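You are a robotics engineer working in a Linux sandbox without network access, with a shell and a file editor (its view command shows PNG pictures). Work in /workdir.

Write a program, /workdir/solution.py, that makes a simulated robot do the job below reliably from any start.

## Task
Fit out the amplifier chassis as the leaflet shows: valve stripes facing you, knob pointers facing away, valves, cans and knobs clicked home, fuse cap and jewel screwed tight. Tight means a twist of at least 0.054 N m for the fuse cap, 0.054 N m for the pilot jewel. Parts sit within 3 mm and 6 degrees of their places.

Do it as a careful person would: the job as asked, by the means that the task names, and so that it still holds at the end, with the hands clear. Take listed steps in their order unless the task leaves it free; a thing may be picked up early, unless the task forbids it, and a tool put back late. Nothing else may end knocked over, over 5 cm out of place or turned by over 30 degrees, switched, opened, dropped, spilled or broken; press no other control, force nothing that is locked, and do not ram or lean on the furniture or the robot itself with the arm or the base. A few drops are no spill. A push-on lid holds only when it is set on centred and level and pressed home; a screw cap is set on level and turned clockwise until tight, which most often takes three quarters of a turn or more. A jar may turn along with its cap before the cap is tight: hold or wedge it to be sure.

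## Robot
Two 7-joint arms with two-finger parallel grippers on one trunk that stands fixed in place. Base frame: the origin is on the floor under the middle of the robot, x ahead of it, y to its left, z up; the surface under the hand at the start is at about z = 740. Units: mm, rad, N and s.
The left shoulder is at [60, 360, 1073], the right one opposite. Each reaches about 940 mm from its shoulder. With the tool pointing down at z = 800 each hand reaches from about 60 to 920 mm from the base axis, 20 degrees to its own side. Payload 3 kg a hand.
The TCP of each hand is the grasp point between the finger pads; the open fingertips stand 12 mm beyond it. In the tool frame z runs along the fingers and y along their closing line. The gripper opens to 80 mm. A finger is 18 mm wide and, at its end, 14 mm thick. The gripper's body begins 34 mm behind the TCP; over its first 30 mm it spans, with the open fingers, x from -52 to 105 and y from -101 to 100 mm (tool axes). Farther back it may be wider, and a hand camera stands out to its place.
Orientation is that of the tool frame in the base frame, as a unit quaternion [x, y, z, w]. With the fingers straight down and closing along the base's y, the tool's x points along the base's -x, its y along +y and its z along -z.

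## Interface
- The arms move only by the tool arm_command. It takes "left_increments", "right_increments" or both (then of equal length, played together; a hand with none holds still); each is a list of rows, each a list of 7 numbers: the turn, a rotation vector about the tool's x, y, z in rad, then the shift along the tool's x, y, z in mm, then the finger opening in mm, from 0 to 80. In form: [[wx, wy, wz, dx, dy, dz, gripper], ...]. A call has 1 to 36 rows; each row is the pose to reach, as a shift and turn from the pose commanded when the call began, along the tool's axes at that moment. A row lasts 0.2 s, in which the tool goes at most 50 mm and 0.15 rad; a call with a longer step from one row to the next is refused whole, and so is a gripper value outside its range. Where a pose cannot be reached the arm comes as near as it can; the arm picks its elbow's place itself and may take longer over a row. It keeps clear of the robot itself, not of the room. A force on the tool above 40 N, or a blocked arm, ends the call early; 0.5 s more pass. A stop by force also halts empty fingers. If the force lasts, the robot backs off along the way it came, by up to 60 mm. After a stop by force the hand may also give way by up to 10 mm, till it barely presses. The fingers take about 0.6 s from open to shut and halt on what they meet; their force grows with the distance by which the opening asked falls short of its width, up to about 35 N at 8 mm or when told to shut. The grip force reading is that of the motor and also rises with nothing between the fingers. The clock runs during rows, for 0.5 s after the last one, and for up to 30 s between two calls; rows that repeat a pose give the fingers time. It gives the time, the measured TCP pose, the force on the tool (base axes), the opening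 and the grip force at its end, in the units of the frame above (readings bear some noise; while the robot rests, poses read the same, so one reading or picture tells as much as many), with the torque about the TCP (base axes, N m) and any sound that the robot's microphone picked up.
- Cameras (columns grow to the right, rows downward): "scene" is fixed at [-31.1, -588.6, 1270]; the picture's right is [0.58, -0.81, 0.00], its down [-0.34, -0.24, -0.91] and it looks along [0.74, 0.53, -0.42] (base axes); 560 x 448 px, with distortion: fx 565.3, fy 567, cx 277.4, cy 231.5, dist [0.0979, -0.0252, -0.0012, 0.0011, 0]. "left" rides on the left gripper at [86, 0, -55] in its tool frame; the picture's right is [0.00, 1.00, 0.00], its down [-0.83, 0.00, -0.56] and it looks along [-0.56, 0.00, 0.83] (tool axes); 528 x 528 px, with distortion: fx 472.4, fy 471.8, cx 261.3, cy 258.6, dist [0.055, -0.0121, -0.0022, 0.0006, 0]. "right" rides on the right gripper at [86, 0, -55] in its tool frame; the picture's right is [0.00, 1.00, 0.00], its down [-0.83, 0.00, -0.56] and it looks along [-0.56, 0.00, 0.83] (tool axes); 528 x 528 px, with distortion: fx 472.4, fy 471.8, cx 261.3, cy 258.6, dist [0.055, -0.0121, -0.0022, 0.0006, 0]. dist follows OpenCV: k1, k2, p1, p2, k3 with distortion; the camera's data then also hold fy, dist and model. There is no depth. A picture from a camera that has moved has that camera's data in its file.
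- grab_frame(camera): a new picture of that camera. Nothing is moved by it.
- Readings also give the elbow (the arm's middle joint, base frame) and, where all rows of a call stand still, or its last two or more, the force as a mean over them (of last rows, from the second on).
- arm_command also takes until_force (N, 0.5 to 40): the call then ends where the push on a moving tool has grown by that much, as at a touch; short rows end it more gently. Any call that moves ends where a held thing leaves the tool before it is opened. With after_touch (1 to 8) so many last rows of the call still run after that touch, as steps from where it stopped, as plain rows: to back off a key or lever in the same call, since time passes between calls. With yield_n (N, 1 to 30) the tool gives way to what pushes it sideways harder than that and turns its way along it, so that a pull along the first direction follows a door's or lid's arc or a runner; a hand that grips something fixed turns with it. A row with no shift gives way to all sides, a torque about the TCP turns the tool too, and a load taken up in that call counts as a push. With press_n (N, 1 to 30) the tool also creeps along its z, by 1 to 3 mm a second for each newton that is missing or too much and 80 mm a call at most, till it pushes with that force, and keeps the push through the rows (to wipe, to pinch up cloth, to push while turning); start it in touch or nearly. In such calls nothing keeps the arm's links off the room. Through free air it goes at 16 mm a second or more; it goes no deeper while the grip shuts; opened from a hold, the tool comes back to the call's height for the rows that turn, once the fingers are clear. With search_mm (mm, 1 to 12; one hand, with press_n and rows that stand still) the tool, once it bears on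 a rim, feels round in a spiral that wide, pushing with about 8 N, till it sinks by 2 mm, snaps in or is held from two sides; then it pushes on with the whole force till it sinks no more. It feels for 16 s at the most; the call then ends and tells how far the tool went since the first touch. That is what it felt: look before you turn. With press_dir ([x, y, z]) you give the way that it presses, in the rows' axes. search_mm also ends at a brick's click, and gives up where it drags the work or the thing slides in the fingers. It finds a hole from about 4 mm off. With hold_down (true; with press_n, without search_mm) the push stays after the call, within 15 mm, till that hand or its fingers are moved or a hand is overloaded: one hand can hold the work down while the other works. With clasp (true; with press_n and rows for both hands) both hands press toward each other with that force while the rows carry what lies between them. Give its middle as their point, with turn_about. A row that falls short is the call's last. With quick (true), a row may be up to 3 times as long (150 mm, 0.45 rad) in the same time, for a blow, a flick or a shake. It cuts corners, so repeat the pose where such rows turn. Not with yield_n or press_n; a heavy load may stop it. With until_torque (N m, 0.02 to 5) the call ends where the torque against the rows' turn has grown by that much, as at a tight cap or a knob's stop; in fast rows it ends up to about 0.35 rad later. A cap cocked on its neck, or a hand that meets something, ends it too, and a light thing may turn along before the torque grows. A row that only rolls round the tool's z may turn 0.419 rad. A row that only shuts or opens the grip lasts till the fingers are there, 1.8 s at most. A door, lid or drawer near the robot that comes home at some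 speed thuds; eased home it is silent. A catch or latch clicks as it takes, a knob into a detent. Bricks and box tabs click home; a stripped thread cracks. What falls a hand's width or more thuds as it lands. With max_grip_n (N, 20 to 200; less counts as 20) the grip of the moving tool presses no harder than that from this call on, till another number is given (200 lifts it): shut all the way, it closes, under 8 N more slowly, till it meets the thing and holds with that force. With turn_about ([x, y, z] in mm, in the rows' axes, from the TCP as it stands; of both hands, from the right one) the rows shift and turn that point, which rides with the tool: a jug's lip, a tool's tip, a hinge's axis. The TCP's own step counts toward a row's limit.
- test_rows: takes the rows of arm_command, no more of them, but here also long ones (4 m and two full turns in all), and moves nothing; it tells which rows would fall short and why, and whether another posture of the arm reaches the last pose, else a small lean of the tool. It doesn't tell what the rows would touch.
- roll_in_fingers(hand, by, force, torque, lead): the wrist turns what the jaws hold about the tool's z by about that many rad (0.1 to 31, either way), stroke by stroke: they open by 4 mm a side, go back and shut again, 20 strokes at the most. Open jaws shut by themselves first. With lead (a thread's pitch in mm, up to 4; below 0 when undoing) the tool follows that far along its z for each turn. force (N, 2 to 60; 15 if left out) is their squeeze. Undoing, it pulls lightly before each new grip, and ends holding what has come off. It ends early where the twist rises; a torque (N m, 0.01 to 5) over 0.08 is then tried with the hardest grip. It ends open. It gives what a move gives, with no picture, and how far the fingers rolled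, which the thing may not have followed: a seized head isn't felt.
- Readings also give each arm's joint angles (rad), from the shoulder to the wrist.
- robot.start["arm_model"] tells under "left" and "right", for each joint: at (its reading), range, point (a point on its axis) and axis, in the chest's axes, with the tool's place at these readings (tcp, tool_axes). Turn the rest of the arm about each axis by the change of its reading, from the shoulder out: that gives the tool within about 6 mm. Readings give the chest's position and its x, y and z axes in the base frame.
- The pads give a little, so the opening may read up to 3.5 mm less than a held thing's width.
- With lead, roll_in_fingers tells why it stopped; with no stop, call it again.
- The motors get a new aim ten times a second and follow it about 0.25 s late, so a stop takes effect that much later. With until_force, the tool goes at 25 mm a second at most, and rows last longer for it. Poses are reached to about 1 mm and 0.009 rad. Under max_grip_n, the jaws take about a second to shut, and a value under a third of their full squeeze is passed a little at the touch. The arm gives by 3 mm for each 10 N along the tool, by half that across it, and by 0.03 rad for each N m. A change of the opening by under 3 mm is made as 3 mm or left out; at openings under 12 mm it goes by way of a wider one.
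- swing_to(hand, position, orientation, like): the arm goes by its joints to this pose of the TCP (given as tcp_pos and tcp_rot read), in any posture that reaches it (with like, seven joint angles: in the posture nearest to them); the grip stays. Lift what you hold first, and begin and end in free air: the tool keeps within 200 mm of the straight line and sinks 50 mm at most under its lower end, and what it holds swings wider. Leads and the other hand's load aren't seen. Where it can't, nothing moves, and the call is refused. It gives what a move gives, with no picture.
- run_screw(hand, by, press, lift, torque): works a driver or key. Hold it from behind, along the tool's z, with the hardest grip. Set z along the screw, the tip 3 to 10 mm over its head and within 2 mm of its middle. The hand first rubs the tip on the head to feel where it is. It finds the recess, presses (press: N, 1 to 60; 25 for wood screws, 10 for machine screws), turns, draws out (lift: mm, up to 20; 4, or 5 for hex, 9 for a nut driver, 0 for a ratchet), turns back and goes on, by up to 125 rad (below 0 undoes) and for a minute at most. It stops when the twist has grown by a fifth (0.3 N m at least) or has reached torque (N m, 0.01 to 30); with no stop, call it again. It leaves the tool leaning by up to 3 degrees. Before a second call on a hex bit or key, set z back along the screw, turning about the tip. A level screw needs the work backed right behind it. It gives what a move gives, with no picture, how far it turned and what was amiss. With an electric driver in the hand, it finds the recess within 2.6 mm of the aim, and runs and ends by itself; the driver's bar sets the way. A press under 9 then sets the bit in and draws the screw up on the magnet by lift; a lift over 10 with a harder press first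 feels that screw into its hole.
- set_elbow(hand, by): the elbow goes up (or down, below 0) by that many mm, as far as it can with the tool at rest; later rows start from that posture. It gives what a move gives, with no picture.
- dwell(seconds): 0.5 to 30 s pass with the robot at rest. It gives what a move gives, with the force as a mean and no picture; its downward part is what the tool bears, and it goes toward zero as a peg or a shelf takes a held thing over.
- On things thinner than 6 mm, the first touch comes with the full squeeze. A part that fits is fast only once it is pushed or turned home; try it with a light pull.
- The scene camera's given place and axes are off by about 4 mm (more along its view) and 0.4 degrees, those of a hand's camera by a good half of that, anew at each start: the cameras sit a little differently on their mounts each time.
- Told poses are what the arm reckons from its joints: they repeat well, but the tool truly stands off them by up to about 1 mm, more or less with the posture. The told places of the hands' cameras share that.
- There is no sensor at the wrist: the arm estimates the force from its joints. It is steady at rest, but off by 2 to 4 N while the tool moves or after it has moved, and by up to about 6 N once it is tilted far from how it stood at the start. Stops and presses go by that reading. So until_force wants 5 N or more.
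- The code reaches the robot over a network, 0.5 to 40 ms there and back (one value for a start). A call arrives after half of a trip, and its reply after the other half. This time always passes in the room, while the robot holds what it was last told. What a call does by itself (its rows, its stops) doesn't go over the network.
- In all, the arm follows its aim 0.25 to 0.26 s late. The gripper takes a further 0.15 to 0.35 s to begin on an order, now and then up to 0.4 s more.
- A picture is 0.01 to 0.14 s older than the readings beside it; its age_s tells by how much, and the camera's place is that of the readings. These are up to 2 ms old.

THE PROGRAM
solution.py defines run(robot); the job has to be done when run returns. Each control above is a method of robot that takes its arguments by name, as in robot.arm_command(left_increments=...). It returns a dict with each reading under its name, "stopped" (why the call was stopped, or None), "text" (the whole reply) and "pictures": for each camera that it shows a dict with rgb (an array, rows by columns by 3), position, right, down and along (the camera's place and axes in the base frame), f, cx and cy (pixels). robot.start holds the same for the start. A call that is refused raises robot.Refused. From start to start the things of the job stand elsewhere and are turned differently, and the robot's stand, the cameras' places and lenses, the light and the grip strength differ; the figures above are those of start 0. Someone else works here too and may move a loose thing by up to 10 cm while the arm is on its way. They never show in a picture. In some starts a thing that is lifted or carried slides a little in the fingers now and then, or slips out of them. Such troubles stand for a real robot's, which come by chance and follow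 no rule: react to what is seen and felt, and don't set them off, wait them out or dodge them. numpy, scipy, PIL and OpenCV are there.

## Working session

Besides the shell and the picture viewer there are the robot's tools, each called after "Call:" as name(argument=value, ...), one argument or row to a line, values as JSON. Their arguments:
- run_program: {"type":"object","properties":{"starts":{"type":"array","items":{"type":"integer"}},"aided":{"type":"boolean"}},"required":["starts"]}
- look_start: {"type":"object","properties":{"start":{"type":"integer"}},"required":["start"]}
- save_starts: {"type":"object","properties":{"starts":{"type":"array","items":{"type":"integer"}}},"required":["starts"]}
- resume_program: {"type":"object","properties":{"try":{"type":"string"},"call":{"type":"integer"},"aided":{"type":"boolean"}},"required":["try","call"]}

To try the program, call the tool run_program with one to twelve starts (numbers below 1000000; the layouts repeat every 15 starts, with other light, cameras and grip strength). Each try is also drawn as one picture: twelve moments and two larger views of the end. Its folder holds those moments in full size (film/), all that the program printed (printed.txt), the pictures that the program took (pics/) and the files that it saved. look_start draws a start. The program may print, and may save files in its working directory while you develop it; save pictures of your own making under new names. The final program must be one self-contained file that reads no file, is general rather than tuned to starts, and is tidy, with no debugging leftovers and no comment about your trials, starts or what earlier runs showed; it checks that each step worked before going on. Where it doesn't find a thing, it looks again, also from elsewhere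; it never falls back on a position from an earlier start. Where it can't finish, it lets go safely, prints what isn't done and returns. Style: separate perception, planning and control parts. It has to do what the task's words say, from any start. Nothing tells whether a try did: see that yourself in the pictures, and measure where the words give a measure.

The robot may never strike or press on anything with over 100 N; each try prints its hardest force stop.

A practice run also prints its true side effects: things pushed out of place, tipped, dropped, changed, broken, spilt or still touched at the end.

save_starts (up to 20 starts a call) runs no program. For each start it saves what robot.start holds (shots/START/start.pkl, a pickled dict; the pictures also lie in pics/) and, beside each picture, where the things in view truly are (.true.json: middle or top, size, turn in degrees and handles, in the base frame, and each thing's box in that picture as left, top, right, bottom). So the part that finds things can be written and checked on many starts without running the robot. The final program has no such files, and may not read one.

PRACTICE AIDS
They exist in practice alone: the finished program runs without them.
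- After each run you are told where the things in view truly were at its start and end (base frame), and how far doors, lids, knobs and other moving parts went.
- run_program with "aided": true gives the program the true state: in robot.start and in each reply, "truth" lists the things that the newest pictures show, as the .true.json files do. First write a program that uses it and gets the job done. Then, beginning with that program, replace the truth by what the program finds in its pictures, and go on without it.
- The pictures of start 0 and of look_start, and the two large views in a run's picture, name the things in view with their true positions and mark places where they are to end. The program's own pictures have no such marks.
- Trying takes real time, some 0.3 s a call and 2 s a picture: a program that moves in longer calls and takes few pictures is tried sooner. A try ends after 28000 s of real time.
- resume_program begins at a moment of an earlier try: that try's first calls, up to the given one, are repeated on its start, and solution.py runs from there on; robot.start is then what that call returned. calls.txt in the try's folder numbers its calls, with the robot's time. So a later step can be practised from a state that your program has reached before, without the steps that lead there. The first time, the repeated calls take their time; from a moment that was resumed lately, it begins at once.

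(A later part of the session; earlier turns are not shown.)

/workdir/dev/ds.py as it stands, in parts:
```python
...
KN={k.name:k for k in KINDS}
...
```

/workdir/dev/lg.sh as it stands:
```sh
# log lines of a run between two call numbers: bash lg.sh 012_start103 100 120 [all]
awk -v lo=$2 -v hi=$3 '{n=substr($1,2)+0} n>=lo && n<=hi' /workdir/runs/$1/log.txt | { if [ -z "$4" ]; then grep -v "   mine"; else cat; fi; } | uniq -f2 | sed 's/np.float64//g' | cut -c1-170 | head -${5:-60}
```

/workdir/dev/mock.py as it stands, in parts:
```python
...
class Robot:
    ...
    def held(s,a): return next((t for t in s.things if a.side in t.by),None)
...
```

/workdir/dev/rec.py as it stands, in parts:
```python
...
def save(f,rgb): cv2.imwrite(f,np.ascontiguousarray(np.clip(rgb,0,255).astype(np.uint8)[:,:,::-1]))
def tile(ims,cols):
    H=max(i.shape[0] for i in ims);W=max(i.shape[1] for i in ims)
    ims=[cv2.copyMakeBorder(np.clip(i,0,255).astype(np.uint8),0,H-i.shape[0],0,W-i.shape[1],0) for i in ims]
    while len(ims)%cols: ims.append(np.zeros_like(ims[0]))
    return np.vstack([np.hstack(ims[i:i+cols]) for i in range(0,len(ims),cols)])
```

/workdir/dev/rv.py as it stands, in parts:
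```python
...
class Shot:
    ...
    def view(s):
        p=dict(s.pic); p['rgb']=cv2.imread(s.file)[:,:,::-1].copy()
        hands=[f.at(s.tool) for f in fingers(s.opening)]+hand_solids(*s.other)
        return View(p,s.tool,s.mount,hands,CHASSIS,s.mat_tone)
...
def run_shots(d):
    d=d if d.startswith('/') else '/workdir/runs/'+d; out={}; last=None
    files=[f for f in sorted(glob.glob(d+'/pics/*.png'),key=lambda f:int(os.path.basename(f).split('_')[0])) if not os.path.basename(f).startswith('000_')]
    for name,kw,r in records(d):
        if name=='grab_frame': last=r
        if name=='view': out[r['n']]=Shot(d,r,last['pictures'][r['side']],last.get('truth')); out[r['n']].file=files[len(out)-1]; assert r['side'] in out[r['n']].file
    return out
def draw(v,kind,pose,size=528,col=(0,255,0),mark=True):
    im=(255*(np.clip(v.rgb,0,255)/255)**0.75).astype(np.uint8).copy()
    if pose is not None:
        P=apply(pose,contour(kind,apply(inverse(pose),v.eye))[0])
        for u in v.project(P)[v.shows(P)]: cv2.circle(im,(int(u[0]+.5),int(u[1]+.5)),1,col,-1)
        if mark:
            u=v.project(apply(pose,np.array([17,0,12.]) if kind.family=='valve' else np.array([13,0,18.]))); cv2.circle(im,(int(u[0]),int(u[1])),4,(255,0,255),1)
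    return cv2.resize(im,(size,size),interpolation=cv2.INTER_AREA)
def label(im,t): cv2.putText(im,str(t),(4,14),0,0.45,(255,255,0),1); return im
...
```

Call:
run_program(
  starts=[142,143,144,145,146,148,149,150,151,156],
)

```text
start 142: the program ran to its end; ended at 1833 s after 1005 calls; force stops 0; side effects: none; picture: runs/020_start142/film.png
truly, at the start (base frame, mm): amplifier chassis middle [598.0, 75.0, 811.0], turned -90.0 degrees; mains fuse middle [631.0, -170.0, 768.0], turned -90.0 degrees; power valve middle [464.0, 117.0, 768.0], turned -33.0 degrees; power valve middle [449.0, 260.0, 768.0], turned -57.0 degrees; power valve middle [706.0, 401.0, 768.0], turned 137.0 degrees; power valve middle [751.0, 329.0, 768.0], turned 153.0 degrees; preamp valve middle [599.0, 521.0, 756.0], turned -114.0 degrees; preamp valve middle [677.0, 301.0, 768.0], turned 73.0 degrees; rectifier valve middle [532.0, 350.0, 768.0], turned 173.0 degrees; screening can middle [794.0, -200.0, 772.0], turned 35.0 degrees; screening can middle [555.0, -183.0, 772.0], turned -39.0 degrees; pointer knob middle [620.0, -257.0, 761.0], turned -88.0 degrees; pointer knob middle [733.0, -318.0, 754.0], turned -133.0 degrees; pointer knob middle [451.0, -155.0, 761.0], turned 23.0 degrees; pointer knob middle [675.0, -225.0, 761.0], turned -65.0 degrees; fuse cap middle [548.0, -288.0, 764.0], turned 11.0 degrees
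truly, at the end (base frame, mm): amplifier chassis middle [598.0, 75.0, 811.0], turned -90.0 degrees; pointer knob middle [528.0, 172.0, 815.0], turned -91.0 degrees; mailer left front ear middle [466.0, -550.0, 741.0], turned to -0.0 degrees (shut 90.0, open 0.0); plectrum tin middle [478.0, -380.0, 748.0], turned -84.0 degrees
truly, parts that move: mailer left front ear turns from 90 (shut) to 0 (open) degrees: -0 at the start, -0 to -0 on the way, -0 at the end

start 143: the program ran to its end; ended at 1946 s after 1078 calls; force stops 0; side effects: none; picture: runs/020_start143/film.png
truly, at the start (base frame, mm): amplifier chassis middle [648.0, 75.0, 811.0], turned -90.0 degrees; mains fuse middle [681.0, -170.0, 768.0], turned -90.0 degrees; power valve middle [587.0, 444.0, 768.0], turned -6.0 degrees; power valve middle [493.0, 291.0, 768.0], turned 83.0 degrees; power valve middle [660.0, 418.0, 768.0], turned -14.0 degrees; power valve middle [755.0, 363.0, 768.0], turned -86.0 degrees; preamp valve middle [541.0, 494.0, 756.0], turned 61.0 degrees; preamp valve middle [692.0, 330.0, 793.0], turned -78.0 degrees; rectifier valve middle [497.0, 143.0, 768.0], turned -92.0 degrees; screening can middle [823.0, -196.0, 772.0], turned -156.0 degrees; screening can middle [650.0, -312.0, 772.0], turned 138.0 degrees; pointer knob middle [467.0, -163.0, 751.0], turned -91.0 degrees; pointer knob middle [512.0, -286.0, 761.0], turned -40.0 degrees; pointer knob middle [618.0, -232.0, 761.0], turned -122.0 degrees; pointer knob middle [706.0, -325.0, 751.0], turned -97.0 degrees; fuse cap middle [551.0, -183.0, 764.0], turned -134.0 degrees
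truly, at the end (base frame, mm): amplifier chassis middle [648.0, 75.0, 811.0], turned -90.0 degrees; power valve middle [713.0, 47.0, 858.0], turned -90.0 degrees; power valve middle [713.0, 159.0, 858.0], turned -90.0 degrees; power valve middle [712.0, 103.0, 858.0], turned -90.0 degrees; power valve middle [712.0, -9.0, 858.0], turned -90.0 degrees; preamp valve middle [640.0, 135.0, 844.0], turned -90.0 degrees; preamp valve middle [641.0, 215.0, 845.0], turned -90.0 degrees; rectifier valve middle [641.0, 19.0, 850.0], turned -90.0 degrees; screening can middle [640.0, 135.0, 847.0], turned 150.0 degrees; screening can middle [640.0, 215.0, 847.0], turned -162.0 degrees; pointer knob middle [578.0, 56.0, 815.0], turned -87.0 degrees; pointer knob middle [578.0, 230.0, 815.0], turned -92.0 degrees; pointer knob middle [578.0, 172.0, 815.0], turned -90.0 degrees; pointer knob middle [578.0, 114.0, 815.0], turned -86.0 degrees; fuse cap middle [640.0, -75.0, 828.0], turned 75.0 degrees; pilot jewel middle [578.0, -75.0, 818.0], turned 37.0 degrees

start 144: the program ran to its end; ended at 1952 s after 1040 calls; force stops 1, the hardest at 40 N; side effects: none; picture: runs/020_start144/film.png
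truly, at the start (base frame, mm): amplifier chassis middle [548.0, 175.0, 811.0], turned -90.0 degrees; mains fuse middle [581.0, -70.0, 768.0], turned -90.0 degrees; power valve middle [406.0, 251.0, 768.0], turned -32.0 degrees; power valve middle [391.0, 380.0, 768.0], turned -105.0 degrees; power valve middle [605.0, 593.0, 756.0], turned 64.0 degrees; power valve middle [714.0, 429.0, 768.0], turned -137.0 degrees; preamp valve middle [704.0, 581.0, 756.0], turned -75.0 degrees; preamp valve middle [633.0, 413.0, 767.0], turned 4.0 degrees; rectifier valve middle [515.0, 463.0, 768.0], turned -91.0 degrees; screening can middle [724.0, -116.0, 772.0], turned -67.0 degrees; screening can middle [405.0, -6.0, 772.0], turned 107.0 degrees; pointer knob middle [365.0, -142.0, 754.0], turned -16.0 degrees; pointer knob middle [364.0, 74.0, 749.0], turned 68.0 degrees; pointer knob middle [528.0, -191.0, 761.0], turned -51.0 degrees; pointer knob middle [610.0, -219.0, 749.0], turned 31.0 degrees; fuse cap middle [545.0, -101.0, 764.0], turned 21.0 degrees
truly, at the end (base frame, mm): amplifier chassis middle [548.0, 175.0, 811.0], turned -90.0 degrees; power valve middle [613.0, 148.0, 858.0], turned -90.0 degrees; power valve middle [613.0, 260.0, 858.0], turned -90.0 degrees; power valve middle [613.0, 204.0, 858.0], turned -90.0 degrees; power valve middle [613.0, 91.0, 859.0], turned -90.0 degrees; rectifier valve middle [541.0, 120.0, 850.0], turned -90.0 degrees; screening can middle [540.0, 235.0, 847.0], turned 15.0 degrees; screening can middle [540.0, 315.0, 847.0], turned -160.0 degrees; pointer knob middle [478.0, 214.0, 815.0], turned -90.0 degrees; pointer knob middle [478.0, 330.0, 815.0], turned -89.0 degrees; pointer knob middle [478.0, 272.0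, 815.0], turned -90.0 degrees; pointer knob middle [479.0, 156.0, 815.0], turned -90.0 degrees; fuse cap middle [541.0, 25.0, 828.0], turned 165.0 degrees; pilot jewel middle [479.0, 25.0, 818.0], turned 4.0 degrees; mailer left front ear middle [416.0, -450.0, 741.0], turned to -0.0 degrees (shut 90.0, open 0.0); mailer front wall middle [415.0, -585.0, 741.0], turned to 0.0 degrees (shut 90.0, open 0.0)
truly, parts that move: mailer left front ear turns from 90 (shut) to 0 (open) degrees: -0 at the start, -0 to -0 on the way, -0 at the end; mailer front wall turns from 90 (shut) to 0 (open) degrees: 0 at the start, 0 to 0 on the way, 0 at the end

start 145: the program ran to its end; ended at 1713 s after 944 calls; force stops 0; side effects: none; picture: runs/020_start145/film.png
truly, at the start (base frame, mm): amplifier chassis middle [549.0, 138.0, 811.0], turned -91.0 degrees; mains fuse middle [580.0, -107.0, 768.0], turned -91.0 degrees; power valve middle [708.0, 444.0, 768.0], turned 2.0 degrees; power valve middle [394.0, 349.0, 768.0], turned 92.0 degrees; power valve middle [520.0, 357.0, 768.0], turned -82.0 degrees; power valve middle [743.0, 389.0, 768.0], turned 163.0 degrees; preamp valve middle [492.0, 439.0, 768.0], turned 76.0 degrees; preamp valve middle [596.0, 393.0, 793.0], turned -79.0 degrees; rectifier valve middle [421.0, 613.0, 756.0], turned -106.0 degrees; screening can middle [685.0, -132.0, 772.0], turned -162.0 degrees; screening can middle [412.0, -238.0, 772.0], turned -94.0 degrees; pointer knob middle [515.0, -161.0, 761.0], turned -105.0 degrees; pointer knob middle [389.0, 136.0, 761.0], turned 110.0 degrees; pointer knob middle [414.0, 186.0, 761.0], turned 10.0 degrees; pointer knob middle [403.0, 4.0, 761.0], turned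 97.0 degrees; fuse cap middle [466.0, -161.0, 764.0], turned 83.0 degrees
truly, at the end (base frame, mm): amplifier chassis middle [549.0, 138.0, 811.0], turned -91.0 degrees; power valve middle [614.0, 166.0, 858.0], turned -91.0 degrees; power valve middle [615.0, 222.0, 858.0], turned -91.0 degrees; power valve middle [613.0, 54.0, 858.0], turned -91.0 degrees; power valve middle [613.0, 110.0, 858.0], turned -91.0 degrees; preamp valve middle [542.0, 198.0, 844.0], turned -91.0 degrees; preamp valve middle [543.0, 278.0, 844.0], turned -91.0 degrees; rectifier valve middle [541.0, 82.0, 850.0], turned -91.0 degrees; screening can middle [542.0, 198.0, 847.0], turned -45.0 degrees; screening can middle [543.0, 278.0, 847.0], turned -156.0 degrees; pointer knob middle [481.0, 294.0, 815.0], turned -93.0 degrees; pointer knob middle [480.0, 178.0, 815.0], turned -92.0 degrees; pointer knob middle [480.0, 236.0, 815.0], turned -91.0 degrees; pointer knob middle [479.0, 120.0, 815.0], turned -90.0 degrees; fuse cap middle [540.0, -12.0, 828.0], turned -7.0 degrees; pilot jewel middle [478.0, -11.0, 818.0], turned -91.0 degrees

start 146: the program ran to its end; ended at 1837 s after 1037 calls; force stops 0; side effects: none; picture: runs/020_start146/film.png
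truly, at the start (base frame, mm): amplifier chassis middle [648.0, 75.0, 811.0], turned -90.0 degrees; mains fuse middle [681.0, -170.0, 768.0], turned -90.0 degrees; power valve middle [479.0, 78.0, 768.0], turned 117.0 degrees; power valve middle [731.0, 477.0, 756.0], turned 81.0 degrees; power valve middle [795.0, 360.0, 768.0], turned -177.0 degrees; preamp valve middle [509.0, 148.0, 768.0], turned 114.0 degrees; preamp valve middle [696.0, 364.0, 768.0], turned -114.0 degrees; rectifier valve middle [520.0, 243.0, 768.0], turned -7.0 degrees; screening can middle [758.0, -164.0, 772.0], turned -160.0 degrees; screening can middle [582.0, -303.0, 772.0], turned -141.0 degrees; pointer knob middle [799.0, -320.0, 751.0], turned 4.0 degrees; pointer knob middle [483.0, 13.0, 761.0], turned 99.0 degrees; pointer knob middle [501.0, -144.0, 761.0], turned 76.0 degrees; pointer knob middle [457.0, -279.0, 751.0], turned -10.0 degrees; fuse cap middle [806.0, -232.0, 764.0], turned -58.0 degrees; pilot jewel middle [632.0, -260.0, 762.0], turned -120.0 degrees
truly, at the end (base frame, mm): amplifier chassis middle [648.0, 75.0, 811.0], turned -90.0 degrees; power valve middle [713.0, 159.0, 858.0], turned -90.0 degrees; power valve middle [712.0, 103.0, 858.0], turned -90.0 degrees; power valve middle [712.0, -9.0, 858.0], turned -90.0 degrees; power valve middle [712.0, 47.0, 858.0], turned -90.0 degrees; preamp valve middle [641.0, 215.0, 844.0], turned -90.0 degrees; preamp valve middle [641.0, 135.0, 844.0], turned -90.0 degrees; rectifier valve middle [640.0, 19.0, 850.0], turned -90.0 degrees; screening can middle [640.0, 135.0, 847.0], turned -26.0 degrees; screening can middle [640.0, 215.0, 847.0], turned -160.0 degrees; pointer knob middle [578.0, 56.0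, 815.0], turned -90.0 degrees; pointer knob middle [578.0, 230.0, 815.0], turned -91.0 degrees; pointer knob middle [578.0, 172.0, 815.0], turned -88.0 degrees; pointer knob middle [578.0, 114.0, 815.0], turned -88.0 degrees; fuse cap middle [640.0, -75.0, 828.0], turned -122.0 degrees; pilot jewel middle [578.0, -75.0, 818.0], turned 176.0 degrees
truly, parts that move: mailer left front ear turns from 90 (shut) to 0 (open) degrees: -0 at the start, -0 to -0 on the way, -0 at the end; mailer left lid wing turns from 90 (shut) to 0 (open) degrees: 0 at the start, 0 to 0 on the way, 0 at the end; mailer left inner wall turns from 90 (shut) to 0 (open) degrees: 0 at the start, 0 to 0 on the way, 0 at the end; mailer front wall turns from 90 (shut) to 0 (open) degrees: 0 at the start, 0 to 0 on the way, 0 at the end

start 148: the program ran to its end; ended at 1648 s after 930 calls; force stops 0; side effects: none; picture: runs/020_start148/film.png
truly, at the start (base frame, mm): amplifier chassis middle [498.0, -25.0, 811.0], turned -90.0 degrees; mains fuse middle [531.0, -270.0, 768.0], turned -90.0 degrees; power valve middle [624.0, 375.0, 756.0], turned 97.0 degrees; power valve middle [616.0, 329.0, 768.0], turned -69.0 degrees; power valve middle [317.0, 384.0, 756.0], turned 147.0 degrees; power valve middle [677.0, 259.0, 768.0], turned 27.0 degrees; preamp valve middle [549.0, 364.0, 765.0], turned 112.0 degrees; preamp valve middle [590.0, 251.0, 768.0], turned -39.0 degrees; rectifier valve middle [344.0, 126.0, 768.0], turned -121.0 degrees; screening can middle [583.0, -299.0, 772.0], turned 52.0 degrees; screening can middle [652.0, -399.0, 772.0], turned -115.0 degrees; pointer knob middle [423.0, -420.0, 751.0], turned 7.0 degrees; pointer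 knob middle [364.0, -91.0, 761.0], turned 21.0 degrees; pointer knob middle [365.0, -9.0, 761.0], turned -90.0 degrees; pointer knob middle [418.0, -321.0, 761.0], turned -64.0 degrees; fuse cap middle [578.0, -373.0, 764.0], turned -13.0 degrees
truly, at the end (base frame, mm): amplifier chassis middle [498.0, -25.0, 811.0], turned -90.0 degrees; power valve middle [562.0, -109.0, 858.0], turned -90.0 degrees; power valve middle [563.0, -53.0, 858.0], turned -90.0 degrees; power valve middle [562.0, 3.0, 858.0], turned -90.0 degrees; power valve middle [563.0, 59.0, 858.0], turned -90.0 degrees; preamp valve middle [490.0, 115.0, 844.0], turned -90.0 degrees; preamp valve middle [490.0, 35.0, 844.0], turned -90.0 degrees; rectifier valve middle [491.0, -81.0, 850.0], turned -90.0 degrees; screening can middle [490.0, 35.0, 847.0], turned -165.0 degrees; screening can middle [490.0, 115.0, 847.0], turned -159.0 degrees; pointer knob middle [428.0, 72.0, 815.0], turned -90.0 degrees; pointer knob middle [428.0, -44.0, 815.0], turned -90.0 degrees; pointer knob middle [428.0, 14.0, 815.0], turned -91.0 degrees; pointer knob middle [428.0, 130.0, 815.0], turned -90.0 degrees; fuse cap middle [490.0, -175.0, 828.0], turned 76.0 degrees; pilot jewel middle [428.0, -175.0, 818.0], turned -57.0 degrees

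start 149: the program ran to its end; ended at 2190 s after 1227 calls; force stops 0; side effects: none; picture: runs/020_start149/film.png
truly, at the start (base frame, mm): amplifier chassis middle [498.0, -25.0, 811.0], turned -90.0 degrees; mains fuse middle [531.0, -270.0, 768.0], turned -90.0 degrees; power valve middle [349.0, -79.0, 768.0], turned -65.0 degrees; power valve middle [409.0, 428.0, 756.0], turned 138.0 degrees; power valve middle [347.0, 321.0, 768.0], turned -70.0 degrees; power valve middle [681.0, 269.0, 768.0], turned 22.0 degrees; preamp valve middle [619.0, 321.0, 767.0], turned -18.0 degrees; preamp valve middle [542.0, 230.0, 793.0], turned -78.0 degrees; rectifier valve middle [336.0, 43.0, 768.0], turned -83.0 degrees; screening can middle [620.0, -300.0, 772.0], turned -153.0 degrees; screening can middle [633.0, -442.0, 760.0], turned -93.0 degrees; pointer knob middle [523.0, -308.0, 761.0], turned -41.0 degrees; pointer knob middle [663.0, -374.0, 761.0], turned -108.0 degrees; pointer knob middle [405.0, -387.0, 761.0], turned 85.0 degrees; pointer knob middle [315.0, -397.0, 754.0], turned -122.0 degrees; fuse cap middle [373.0, -230.0, 764.0], turned -3.0 degrees
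truly, at the end (base frame, mm): amplifier chassis middle [498.0, -25.0, 811.0], turned -90.0 degrees; power valve middle [562.0, -109.0, 858.0], turned -90.0 degrees; power valve middle [562.0, -53.0, 858.0], turned -90.0 degrees; power valve middle [563.0, 3.0, 858.0], turned -90.0 degrees; power valve middle [563.0, 59.0, 858.0], turned -90.0 degrees; rectifier valve middle [491.0, -81.0, 850.0], turned -90.0 degrees; screening can middle [490.0, 35.0, 847.0], turned 14.0 degrees; screening can middle [490.0, 115.0, 847.0], turned 142.0 degrees; pointer knob middle [428.0, 130.0, 815.0], turned -92.0 degrees; pointer knob middle [428.0, 14.0, 815.0], turned -92.0 degrees; pointer knob middle [428.0, 72.0, 815.0], turned -90.0 degrees; pointer knob middle [428.0, -44.0, 815.0], turned -89.0 degrees; fuse cap middle [490.0, -175.0, 828.0], turned -123.0 degrees; pilot jewel middle [428.0, -175.0, 818.0], turned 41.0 degrees; plectrum tin middle [378.0, -480.0, 748.0], turned -84.0 degrees; tuner box middle [483.0, -478.0, 749.0], turned -3.0 degrees

start 150: the program ran to its end; ended at 1854 s after 964 calls; force stops 0; side effects: none; picture: runs/020_start150/film.png
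truly, at the start (base frame, mm): amplifier chassis middle [648.0, 25.0, 811.0], turned -90.0 degrees; mains fuse middle [681.0, -220.0, 768.0], turned -90.0 degrees; power valve middle [694.0, 439.0, 756.0], turned 82.0 degrees; power valve middle [802.0, 375.0, 768.0], turned 30.0 degrees; power valve middle [500.0, 173.0, 768.0], turned -144.0 degrees; power valve middle [764.0, 280.0, 807.0], turned -96.0 degrees; preamp valve middle [487.0, 116.0, 768.0], turned 78.0 degrees; preamp valve middle [837.0, 274.0, 767.0], turned -66.0 degrees; rectifier valve middle [673.0, 309.0, 769.0], turned -58.0 degrees; screening can middle [786.0, -260.0, 772.0], turned 56.0 degrees; screening can middle [772.0, -370.0, 769.0], turned -90.0 degrees; pointer knob middle [482.0, -277.0, 761.0], turned 154.0 degrees; pointer knob middle [616.0, -246.0, 761.0], turned 145.0 degrees; pointer knob middle [465.0, -117.0, 751.0], turned 86.0 degrees; pointer knob middle [653.0, -319.0, 761.0], turned 179.0 degrees; fuse cap middle [646.0, -196.0, 764.0], turned 97.0 degrees
truly, at the end (base frame, mm): amplifier chassis middle [648.0, 25.0, 811.0], turned -90.0 degrees; power valve middle [712.0, -3.0, 858.0], turned -90.0 degrees; power valve middle [712.0, 53.0, 858.0], turned -90.0 degrees; power valve middle [712.0, 109.0, 858.0], turned -90.0 degrees; power valve middle [712.0, -59.0, 858.0], turned -90.0 degrees; preamp valve middle [640.0, 85.0, 844.0], turned -90.0 degrees; rectifier valve middle [640.0, -31.0, 850.0], turned -90.0 degrees; screening can middle [640.0, 85.0, 847.0], turned -165.0 degrees; screening can middle [640.0, 165.0, 847.0], turned -157.0 degrees; pointer knob middle [578.0, 64.0, 815.0], turned -86.0 degrees; pointer knob middle [578.0, 122.0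, 815.0], turned -89.0 degrees; pointer knob middle [578.0, 6.0, 815.0], turned -87.0 degrees; pointer knob middle [578.0, 180.0, 815.0], turned -90.0 degrees; fuse cap middle [640.0, -125.0, 828.0], turned 63.0 degrees; pilot jewel middle [578.0, -125.0, 818.0], turned 30.0 degrees

start 151: the program ran to its end; ended at 1799 s after 992 calls; force stops 0; side effects: none; picture: runs/020_start151/film.png
truly, at the start (base frame, mm): amplifier chassis middle [502.0, -21.0, 811.0], turned -91.0 degrees; mains fuse middle [531.0, -266.0, 768.0], turned -91.0 degrees; power valve middle [359.0, 15.0, 768.0], turned 180.0 degrees; power valve middle [384.0, 181.0, 768.0], turned 3.0 degrees; power valve middle [627.0, 269.0, 768.0], turned 65.0 degrees; power valve middle [622.0, 233.0, 807.0], turned -98.0 degrees; preamp valve middle [731.0, 296.0, 768.0], turned 30.0 degrees; preamp valve middle [550.0, 234.0, 793.0], turned -79.0 degrees; rectifier valve middle [604.0, 377.0, 756.0], turned 88.0 degrees; screening can middle [590.0, -279.0, 772.0], turned -100.0 degrees; screening can middle [337.0, -287.0, 772.0], turned 19.0 degrees; pointer knob middle [575.0, -373.0, 761.0], turned -10.0 degrees; pointer knob middle [355.0, -361.0, 761.0], turned 106.0 degrees; pointer knob middle [332.0, -412.0, 749.0], turned -91.0 degrees; pointer knob middle [702.0, -372.0, 761.0], turned 157.0 degrees; fuse cap middle [473.0, -284.0, 764.0], turned -1.0 degrees
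truly, at the end (base frame, mm): amplifier chassis middle [502.0, -20.0, 811.0], turned -91.0 degrees; power valve middle [565.0, -106.0, 858.0], turned -91.0 degrees; power valve middle [568.0, 63.0, 858.0], turned -91.0 degrees; power valve middle [566.0, -49.0, 858.0], turned -91.0 degrees; power valve middle [567.0, 7.0, 858.0], turned -91.0 degrees; preamp valve middle [497.0, 120.0, 844.0], turned -91.0 degrees; preamp valve middle [495.0, 40.0, 845.0], turned -91.0 degrees; rectifier valve middle [494.0, -76.0, 850.0], turned -91.0 degrees; screening can middle [495.0, 40.0, 847.0], turned -175.0 degrees; screening can middle [496.0, 120.0, 847.0], turned 159.0 degrees; pointer knob middle [435.0, 136.0, 815.0], turned -88.0 degrees; pointer knob middle [433.0, 20.0, 815.0], turned -93.0 degrees; pointer knob middle [432.0, -38.0, 815.0], turned -91.0 degrees; pointer knob middle [434.0, 78.0, 815.0], turned -91.0 degrees; fuse cap middle [492.0, -170.0, 828.0], turned -60.0 degrees; pilot jewel middle [430.0, -169.0, 818.0], turned 157.0 degrees

start 156: the program ran to its end; ended at 1814 s after 993 calls; force stops 0; side effects: none; picture: runs/020_start156/film.png
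truly, at the start (base frame, mm): amplifier chassis middle [548.0, 25.0, 811.0], turned -90.0 degrees; mains fuse middle [581.0, -220.0, 768.0], turned -90.0 degrees; power valve middle [534.0, 239.0, 768.0], turned -92.0 degrees; power valve middle [396.0, 194.0, 768.0], turned -1.0 degrees; power valve middle [559.0, 454.0, 756.0], turned -85.0 degrees; power valve middle [664.0, 280.0, 807.0], turned -96.0 degrees; preamp valve middle [369.0, 49.0, 764.0], turned 136.0 degrees; preamp valve middle [717.0, 274.0, 768.0], turned -154.0 degrees; rectifier valve middle [652.0, 398.0, 768.0], turned 172.0 degrees; screening can middle [697.0, -219.0, 772.0], turned -3.0 degrees; screening can middle [492.0, -384.0, 765.0], turned -63.0 degrees; pointer knob middle [430.0, -272.0, 761.0], turned -92.0 degrees; pointer knob middle [418.0, -324.0, 761.0], turned 98.0 degrees; pointer knob middle [591.0, -313.0, 761.0], turned 122.0 degrees; pointer knob middle [365.0, -2.0, 754.0], turned 162.0 degrees; fuse cap middle [393.0, -150.0, 764.0], turned -156.0 degrees
truly, at the end (base frame, mm): amplifier chassis middle [548.0, 25.0, 811.0], turned -90.0 degrees; power valve middle [612.0, -59.0, 858.0], turned -90.0 degrees; power valve middle [612.0, 109.0, 858.0], turned -90.0 degrees; power valve middle [612.0, 53.0, 858.0], turned -90.0 degrees; power valve middle [612.0, -3.0, 858.0], turned -90.0 degrees; rectifier valve middle [540.0, -31.0, 850.0], turned -90.0 degrees; screening can middle [540.0, 165.0, 847.0], turned -160.0 degrees; screening can middle [540.0, 85.0, 847.0], turned -45.0 degrees; pointer knob middle [478.0, 122.0, 815.0], turned -89.0 degrees; pointer knob middle [478.0, 64.0, 815.0], turned -88.0 degrees; pointer knob middle [478.0, 6.0,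 815.0], turned -89.0 degrees; pointer knob middle [478.0, 180.0, 815.0], turned -91.0 degrees; fuse cap middle [540.0, -125.0, 828.0], turned 55.0 degrees; pilot jewel middle [478.0, -125.0, 818.0], turned 80.0 degrees; plectrum tin middle [428.0, -430.0, 748.0], turned -84.0 degrees; mailer left front ear middle [416.0, -600.0, 741.0], turned to -0.0 degrees (shut 90.0, open 0.0)
truly, parts that move: mailer left front ear turns from 90 (shut) to 0 (open) degrees: -0 at the start, -0 to -0 on the way, -0 at the end
```

```bash
cd /workdir/runs
for d in 020*; do echo "== $d $(tail -2 $d/log.txt | tr '\n' ' ')"; grep -E '\): |could not|DRAG \(|SWING|REFUSED|Traceback|swung [0-9]+ gain (1[89]|[2-9][0-9])' $d/log.txt | cut -c1-150; done
```

```text
== 020_start142 [1005 1833] All parts are fitted. [1005 1833] real 3332 cpu 268 peak MB 350 
[309 582] rectifier valve at (-10, -56): the rectifier valve cannot be made out in the left hand
[401 759] DRAG ('left', array([ 76. , 229.7,  -9.9]), array([119.4, 222.8,  -9.9]))
[413 801] DRAG ('left', array([ 93.9, 223.3,  -9.5]), array([114.2, 225.5,  -9.5]))
[424 828] DRAG ('left', array([104.7, 221.1, -10. ]), array([125. , 229.4, -10. ]))
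[620 1172]    >> arm_command ['the right tool went since the first touch: [2.5, 1.2, -19.1]', 'stopped in row 8 (right hand): it sank and bears again,
[955 1735] pointer knob at (-72, -19): the fingers met something on their way to the pointer knob
== 020_start143 [1078 1946] All parts are fitted. [1078 1946] real 3687 cpu 282 peak MB 359 
== 020_start144 [1040 1952] All parts are fitted. [1040 1952] real 3973 cpu 299 peak MB 351 
[258 473] power valve at (62, -84): the power valve has slid in the fingers
[260 474] power valve at (62, -84): the power valve has slid in the fingers
[265 481] power valve at (62, -84): the power valve cannot be made out in the left hand
[365 657] swung 30 gain 21
[372 675] preamp valve at (-10, 140): the preamp valve cannot be made out in the left hand
[375 721] swung 30 gain 21
[376 727]    >> arm_command ['stopped in row 13 (left hand): the force on the tool passed its limit at 40 N (the readings are from after the stop); th
[385 753] preamp valve at (-10, 140): the preamp valve is not where it was
[493 968] preamp valve at (-10, 60): the preamp valve cannot be made out in the right hand
[679 1290]    >> arm_command ['the left tool went since the first touch: [3.2, 1.6, -19.4]', 'stopped in row 8 (left hand): it sank and bears again, o
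[919 1711] pointer knob at (-72, 97): the pointer knob has been moved
[923 1722] pointer knob at (-72, 97): the pointer knob is not where it was
[954 1789] pointer knob at (-72, 39): the pointer knob is not where it was
[975 1838] pointer knob at (-72, 39): the pointer knob has slid in the fingers
== 020_start145 [944 1713] All parts are fitted. [944 1713] real 3353 cpu 238 peak MB 339 
[224 421] DRAG ('left', array([-33. , 212.4,  -8.4]), array([-114.2,  222.6,   -8.4]))
[255 497] power valve at (62, -84): the power valve cannot be made out in the left hand
[431 803] screening can at (-10, 140): the screening can cannot be made out in the right hand
[466 886] screening can at (-10, 60): the screening can has been moved
[470 895] screening can at (-10, 60): the screening can is not where it was
[569 1070]    >> arm_command ['the right tool went since the first touch: [2.4, 1.1, -19.1]', 'stopped in row 8 (right hand): it sank and bears again,
== 020_start146 [1037 1837] All parts are fitted. [1037 1837] real 3467 cpu 235 peak MB 351 
[257 455] DRAG ('left', array([-129.7,  168.8,   -7.8]), array([-127.3,  188.7,   -7.8]))
[364 654] preamp valve at (-10, 140): the preamp valve at (-10, 140) did not click
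== 020_start148 [930 1648] All parts are fitted. [930 1648] real 3197 cpu 195 peak MB 351 
[111 214] power valve at (62, 28): the power valve cannot be made out in the left hand
[760 1347] pointer knob at (-72, 97): the pointer knob is not where it was
== 020_start149 [1227 2190] All parts are fitted. [1227 2190] real 4013 cpu 356 peak MB 349 
[399 759] rectifier valve at (-10, -56): the rectifier valve cannot be made out in the right hand
== 020_start150 [964 1854] All parts are fitted. [964 1854] real 3406 cpu 308 peak MB 351 
[290 519] swung 30 gain 20
[296 533] preamp valve at (-10, 140): the preamp valve cannot be made out in the left hand
[302 552] preamp valve at (-10, 140): the preamp valve cannot be made out in the left hand
[325 620] preamp valve at (-10, 140): the jaws did not shut on the preamp valve
[338 644] preamp valve at (-10, 140): the jaws did not shut on the preamp valve
[342 669] swung 30 gain 18
[350 687] SWING left
[357 709] preamp valve at (-10, 140): the preamp valve is not where it was
[413 830] DRAG ('left', array([188.6, 247.9, -10.1]), array([215.4, 296. , -10.1]))
[424 878] preamp valve at (-10, 60): the preamp valve is not where it was
== 020_start151 [992 1798] All parts are fitted. [992 1798] real 3427 cpu 216 peak MB 349 
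[935 1706]    >> arm_command ['the right wrist leant on something, up to 12 N', 'stopped in row 8 (right hand): the arm was blocked; the commanded pos
[937 1708]    >> arm_command ['the right wrist leant on something, up to 28 N', 'stopped in row 1 (right hand): the arm was blocked (hand on something
== 020_start156 [993 1814] All parts are fitted. [993 1814] real 3586 cpu 239 peak MB 351 
[173 314] DRAG ('left', array([-15.4, 218.2,  -8.8]), array([-95.4, 216.1,  -8.8]))
[731 1362] fuse cap at (-10, -150): the jaws did not shut on the fuse cap
[738 1381] fuse cap at (-10, -150): the fuse cap is not where it was
```

View /workdir/runs/020_start142/film.png

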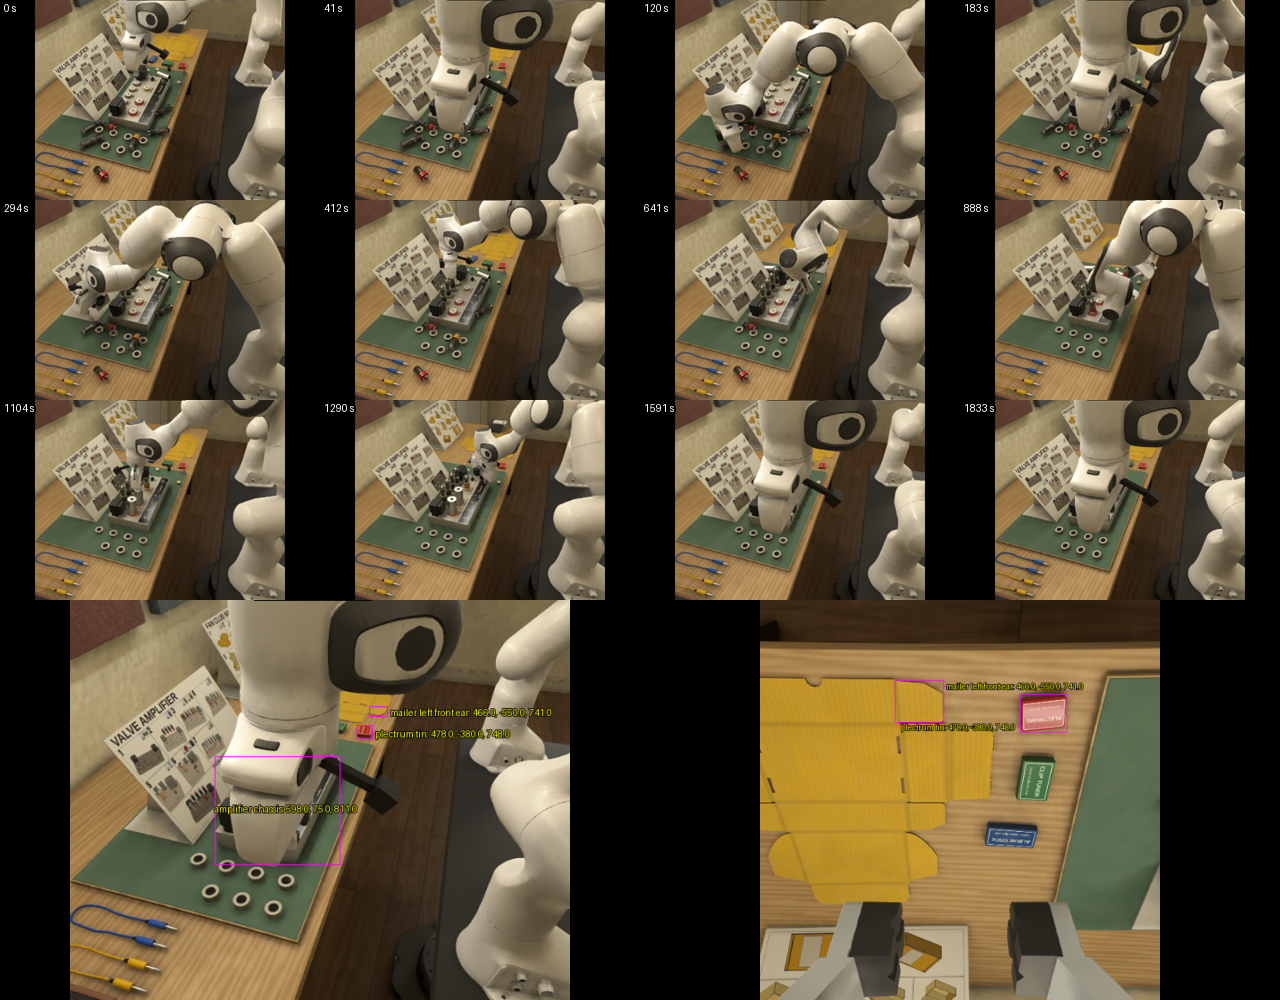

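```bash
cd /workdir/dev; bash lg.sh 020_start144 352 400; echo; bash lg.sh 020_start150 280 365 "" 70; echo; grep -E '^\[9[234][0-9] ' ../runs/020_start151/log.txt | cut -c1-420
```

```text
[354 639] PICK ('left', 's64 p120 r176', (40.64), 'cost 9.5 effort 2.1')
[357 649] elbow left rise 14 off [-0.46, 0.06, 0.48, 0.03, -0.36, -0.11, 0.23] moved [0.41, 0.16]
[358 649] track agree 0.58 colour -0.13 moved [ 1.1 -0.1  0. ]
[362 654] descent short 0.9
[363 655] take left preamp valve opening 30.3
[365 657] swung 30 gain 21
[365 657] grip left 1 agree 0.39 moved [-8.5  0.1  9.9] 36.7 deg s54 p84 r176
[365 657] visits ['s24 p90 r0', 's24 p135 r-45', 's24 p135 r0']
[367 663] elbow left rise 9 off [-0.49, 0.06, 0.52, 0.03, -0.34, -0.11, 0.22] moved [0.51, 0.0]
[369 671] elbow left rise 17 off [-0.14, 0.0, 0.14, -0.0, -0.03, -0.05, -0.01] moved [0.99, 0.0]
[372 675] grip left 2 agree 0.37 moved [  6.1  -3.1 -11.4] 37.7 deg s64 p121 r176
[372 675] preamp valve at (-10, 140): the preamp valve cannot be made out in the left hand
[375 721] swung 30 gain 21
[375 721] grip left 1 agree 0.31 moved [-20.7   2.9  10.9] 79.7 deg s38 p41 r-111
[376 727]    >> arm_command ['stopped in row 13 (left hand): the force on the tool passed its limit at 40 N (the readings are from after the stop); the commanded pose is 
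[384 753] elbow right rise 25 off [-0.16, 0.01, 0.23, 0.02, -0.16, -0.08, 0.07] moved [0.32, 0.16]
[385 753] preamp valve at (-10, 140): the preamp valve is not where it was
[389 773] PICK ('right', 's31 p90 r180', (40.64), 'cost 3.2 effort 1.1')
[392 790] track agree 0.52 colour 0.70 moved [-0.7 -0.3  0.3]
[396 794] descent short 1.1
[397 796] take right preamp valve opening 30.6
[399 797] grip right 1 agree 0.73 moved [-0.8 -0.  -0.7] 0.4 deg s30 p90 r180
[399 797] visits ['s63 p0 r0', 's63 p0 r-12', 's63 p0 r12']

[280 506] elbow right rise 12 off [0.07, -0.0, -0.06, 0.0, -0.04, -0.0, 0.04] moved [0.62, 0.26]
[283 511] track agree 0.54 colour 0.62 moved [-0.3  0.1  0.2]
[287 515] descent short 1.2
[288 517] take left preamp valve opening 30.4
[290 519] swung 30 gain 20
[290 519] grip left 1 agree 0.36 moved [28.3 -0.1 17.1] 128.8 deg s13 p-141 r180
[290 519] visits ['s63 p0 r0', 's63 p0 r-12', 's63 p0 r12']
[293 530] elbow left rise 48 off [-0.17, 0.01, 0.18, -0.0, -0.04, -0.06, -0.01] moved [0.98, 0.1]
[296 533] swung 17 gain 17
[296 533] grip left 2 agree 0.29 moved [ 2.5  0.1 -0.7] 5.6 deg s11 p-136 r109
[296 533] preamp valve at (-10, 140): the preamp valve cannot be made out in the left hand
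[296 533] visits ['s63 p0 r0', 's63 p0 r-12', 's63 p0 r12']
[302 552] grip left 2 agree 0.34 moved [ 2.7  2.8 -0.7] 18.7 deg s9 p-118 r-109
[302 552] preamp valve at (-10, 140): the preamp valve cannot be made out in the left hand
[302 552] visits ['s63 p0 r0', 's63 p0 r-12', 's63 p0 r12']
[308 573] swung 12 gain -1
[308 573] grip left 2 agree 0.38 moved [ -4.4  -1.3 -10.2] 36.0 deg s19 p-82 r51
[308 573] visits ['s63 p0 r12', 's63 p-90 r-135', 's63 p-90 r-90']
[312 582] swung 30 gain 0
[312 582] grip left 2 agree 0.48 moved [-0.7 -1.  -0.7] 10.3 deg s21 p-74 r65
[312 582] visits ['s63 p-90 r-135', 's63 p-90 r-90', 's63 p0 r-90']
[318 604] swung 30 gain -8
[318 604] grip left 2 agree 0.48 moved [ 0.3 -0.3  0.2] 0.9 deg s21 p-75 r63
[323 618] take right preamp valve opening 0.0
[325 620] preamp valve at (-10, 140): the jaws did not shut on the preamp valve
[325 620] visits ['s63 p-90 r-135', 's63 p-90 r-90', 's63 p0 r-90']
[331 632] swung 30 gain -13
[331 632] grip left 2 agree 0.49 moved [ 0.4  0.1 -0.1] 0.4 deg s20 p-76 r64
[336 641] take right preamp valve opening 0.0
[338 644] preamp valve at (-10, 140): the jaws did not shut on the preamp valve
[342 669] swung 30 gain 18
[342 669] grip left 1 agree 0.47 moved [-17.9  -0.  -11.9] 112.9 deg s35 p37 r64
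[343 674]    >> arm_command ['left hand out of reach, approached as far as the arm can: row 6 (row 6: the arm is stretched; short by 3.0 mm and 0.087 rad)']
[344 675]    >> arm_command ['left hand out of reach, approached as far as the arm can: row 1 (row 1: the arm is stretched; short by 3.0 mm and 0.105 rad)']
[346 677]    >> arm_command ['left hand out of reach, approached as far as the arm can: row 2 (row 2: the arm is stretched; short by 10.0 mm and 0.0 rad)']
[347 680]    >> set_elbow ['left hand out of reach, approached as far as the arm can: row 1']
[347 680] elbow left rise 27 off [-0.07, 0.09, 0.26, -0.24, -0.25, 0.04, 0.07] moved [0.2, 0.0]
[347 680] detour left
[348 682]    >> set_elbow ['left hand out of reach, approached as far as the arm can: row 1']
[348 682] elbow left rise 28 off [-0.07, 0.09, 0.26, -0.24, -0.25, 0.04, 0.07] moved [0.0, 0.0]
[349 684]    >> set_elbow ['left hand out of reach, approached as far as the arm can: row 1']
[349 684] elbow left rise 28 off [-0.07, 0.09, 0.26, -0.24, -0.25, 0.04, 0.07] moved [0.0, 0.0]
[349 684] detour left
[350 687]    >> set_elbow ['left hand out of reach, approached as far as the arm can: row 1']
[350 687] elbow left rise 28 off [-0.07, 0.09, 0.26, -0.24, -0.25, 0.04, 0.07] moved [0.0, 0.0]
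[350 687] SWING left
[351 693]    >> arm_command ['left hand out of reach, approached as far as the arm can: row 28 (row 28: the arm is stretched; short by 5.0 mm and 0.0 rad)']
[352 694]    >> arm_command ['left hand out of reach, approached as far as the arm can: row 2 (row 2: the arm is stretched; short by 5.0 mm and 0.0 rad)']
[357 709] preamp valve at (-10, 140): the preamp valve is not where it was
[361 731] PICK ('right', 's31 p-105 r0', (45.64), 'cost 2.6 effort 1.1')
[364 746] track agree 0.61 colour 0.66 moved [-0.2 -0.3 -0.2]

[922 1690] elbow right rise 29 off [-0.13, 0.0, 0.14, 0.01, -0.09, -0.04, 0.05] moved [0.51, 0.22]
[923 1690] track agree 0.51 colour 0.45 moved [-0.  -0.3  0.2]
[926 1694] descent short 0.5
[927 1695] take right pointer knob opening 21.6
[929 1696] grip right 1 agree 0.55 moved [ 1.4 -0.   0.1] 2.6 deg s13 p-49 r44
[929 1696]    mine pointer [ 119.7 -301.5   27.7] ax [0.48, -0.87, 0.09] mk -145
[931 1702] grip right 1 agree 0.60 moved [ 0.6 -0.  -0.5] 0.2 deg s12 p-50 r43
[931 1702]    mine pointer [  59.7 -320.7   -6.7] ax [-0.06, -0.17, 0.98] mk -151
[935 1706]    >> arm_command ['the right wrist leant on something, up to 12 N', 'stopped in row 8 (right hand): the arm was blocked; the commanded pose is now the measured one']
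[936 1707]    >> arm_command ['the right wrist leant on something, up to 27 N']
[937 1708]    >> arm_command ['the right wrist leant on something, up to 28 N', 'stopped in row 1 (right hand): the arm was blocked (hand on something outside); the commanded pose is now the measured one']
[942 1718] elbow right rise 13 off [0.08, 0.0, -0.1, -0.0, 0.06, 0.0, -0.04] moved [0.95, 0.19]
[943 1718]    mine pointer [  62.9 -316.3  -44. ] ax [-0.0, -0.0, 1.0] mk -150
[943 1718] PICK ('right', 's13 p-12 r-15', np.float64(36.3), 'cost 1.4 effort 0.0')
[946 1724] track agree 0.36 colour 0.57 moved [0.2 0.3 0.3]
```

```bash
cd /workdir/dev; export OMP_NUM_THREADS=1; cat > t_v.py <<'EOF'
from rv import *
import sys
ims=[]
for run,pairs in (('020_start144',((358,0),(365,0),(371,0),(372,0),(375,0))),('020_start150',((283,0),(290,0),(295,0),(296,0),(311,0),(312,0),(342,0)))):
    S=run_shots(run)
    for n,_ in pairs:
        s=S[n]; v=s.view(); k=p=None
        if s.held: k=KN[s.held[0][1]]; p=s.held[0][3]@s.held[0][2]
        ims.append(label(draw(v,k,p,400),f'{run[-3:]} {n} {s.side}'))
save('/workdir/tmp/m.png',tile(ims,4))
EOF
rm -f ../tmp/m.png; python3 t_v.py; bash lg.sh 020_start150 268 281
```

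```text
[270 477]    >> arm_command ['heard: snap']
[270 477]    pressing [-8.1 -1.9 29. ] [-0.28, 0.41, -0.51]
[271 478] pressed 2.5 to -0.4 ['heard: snap'] [-2.2  1.8 10.8]
[274 482] SEATED rectifier valve at (-10, -56) agree 0.60 off [-0.   0.1  0.4] tilt 0.6 yaw 0.2
[274 482] ===== preamp valve at (-10, 140)
[278 496] PICK ('left', 's31 p90 r180', (45.64), 'cost 2.6 effort 1.1')
[280 506] elbow right rise 12 off [0.07, -0.0, -0.06, 0.0, -0.04, -0.0, 0.04] moved [0.62, 0.26]
```

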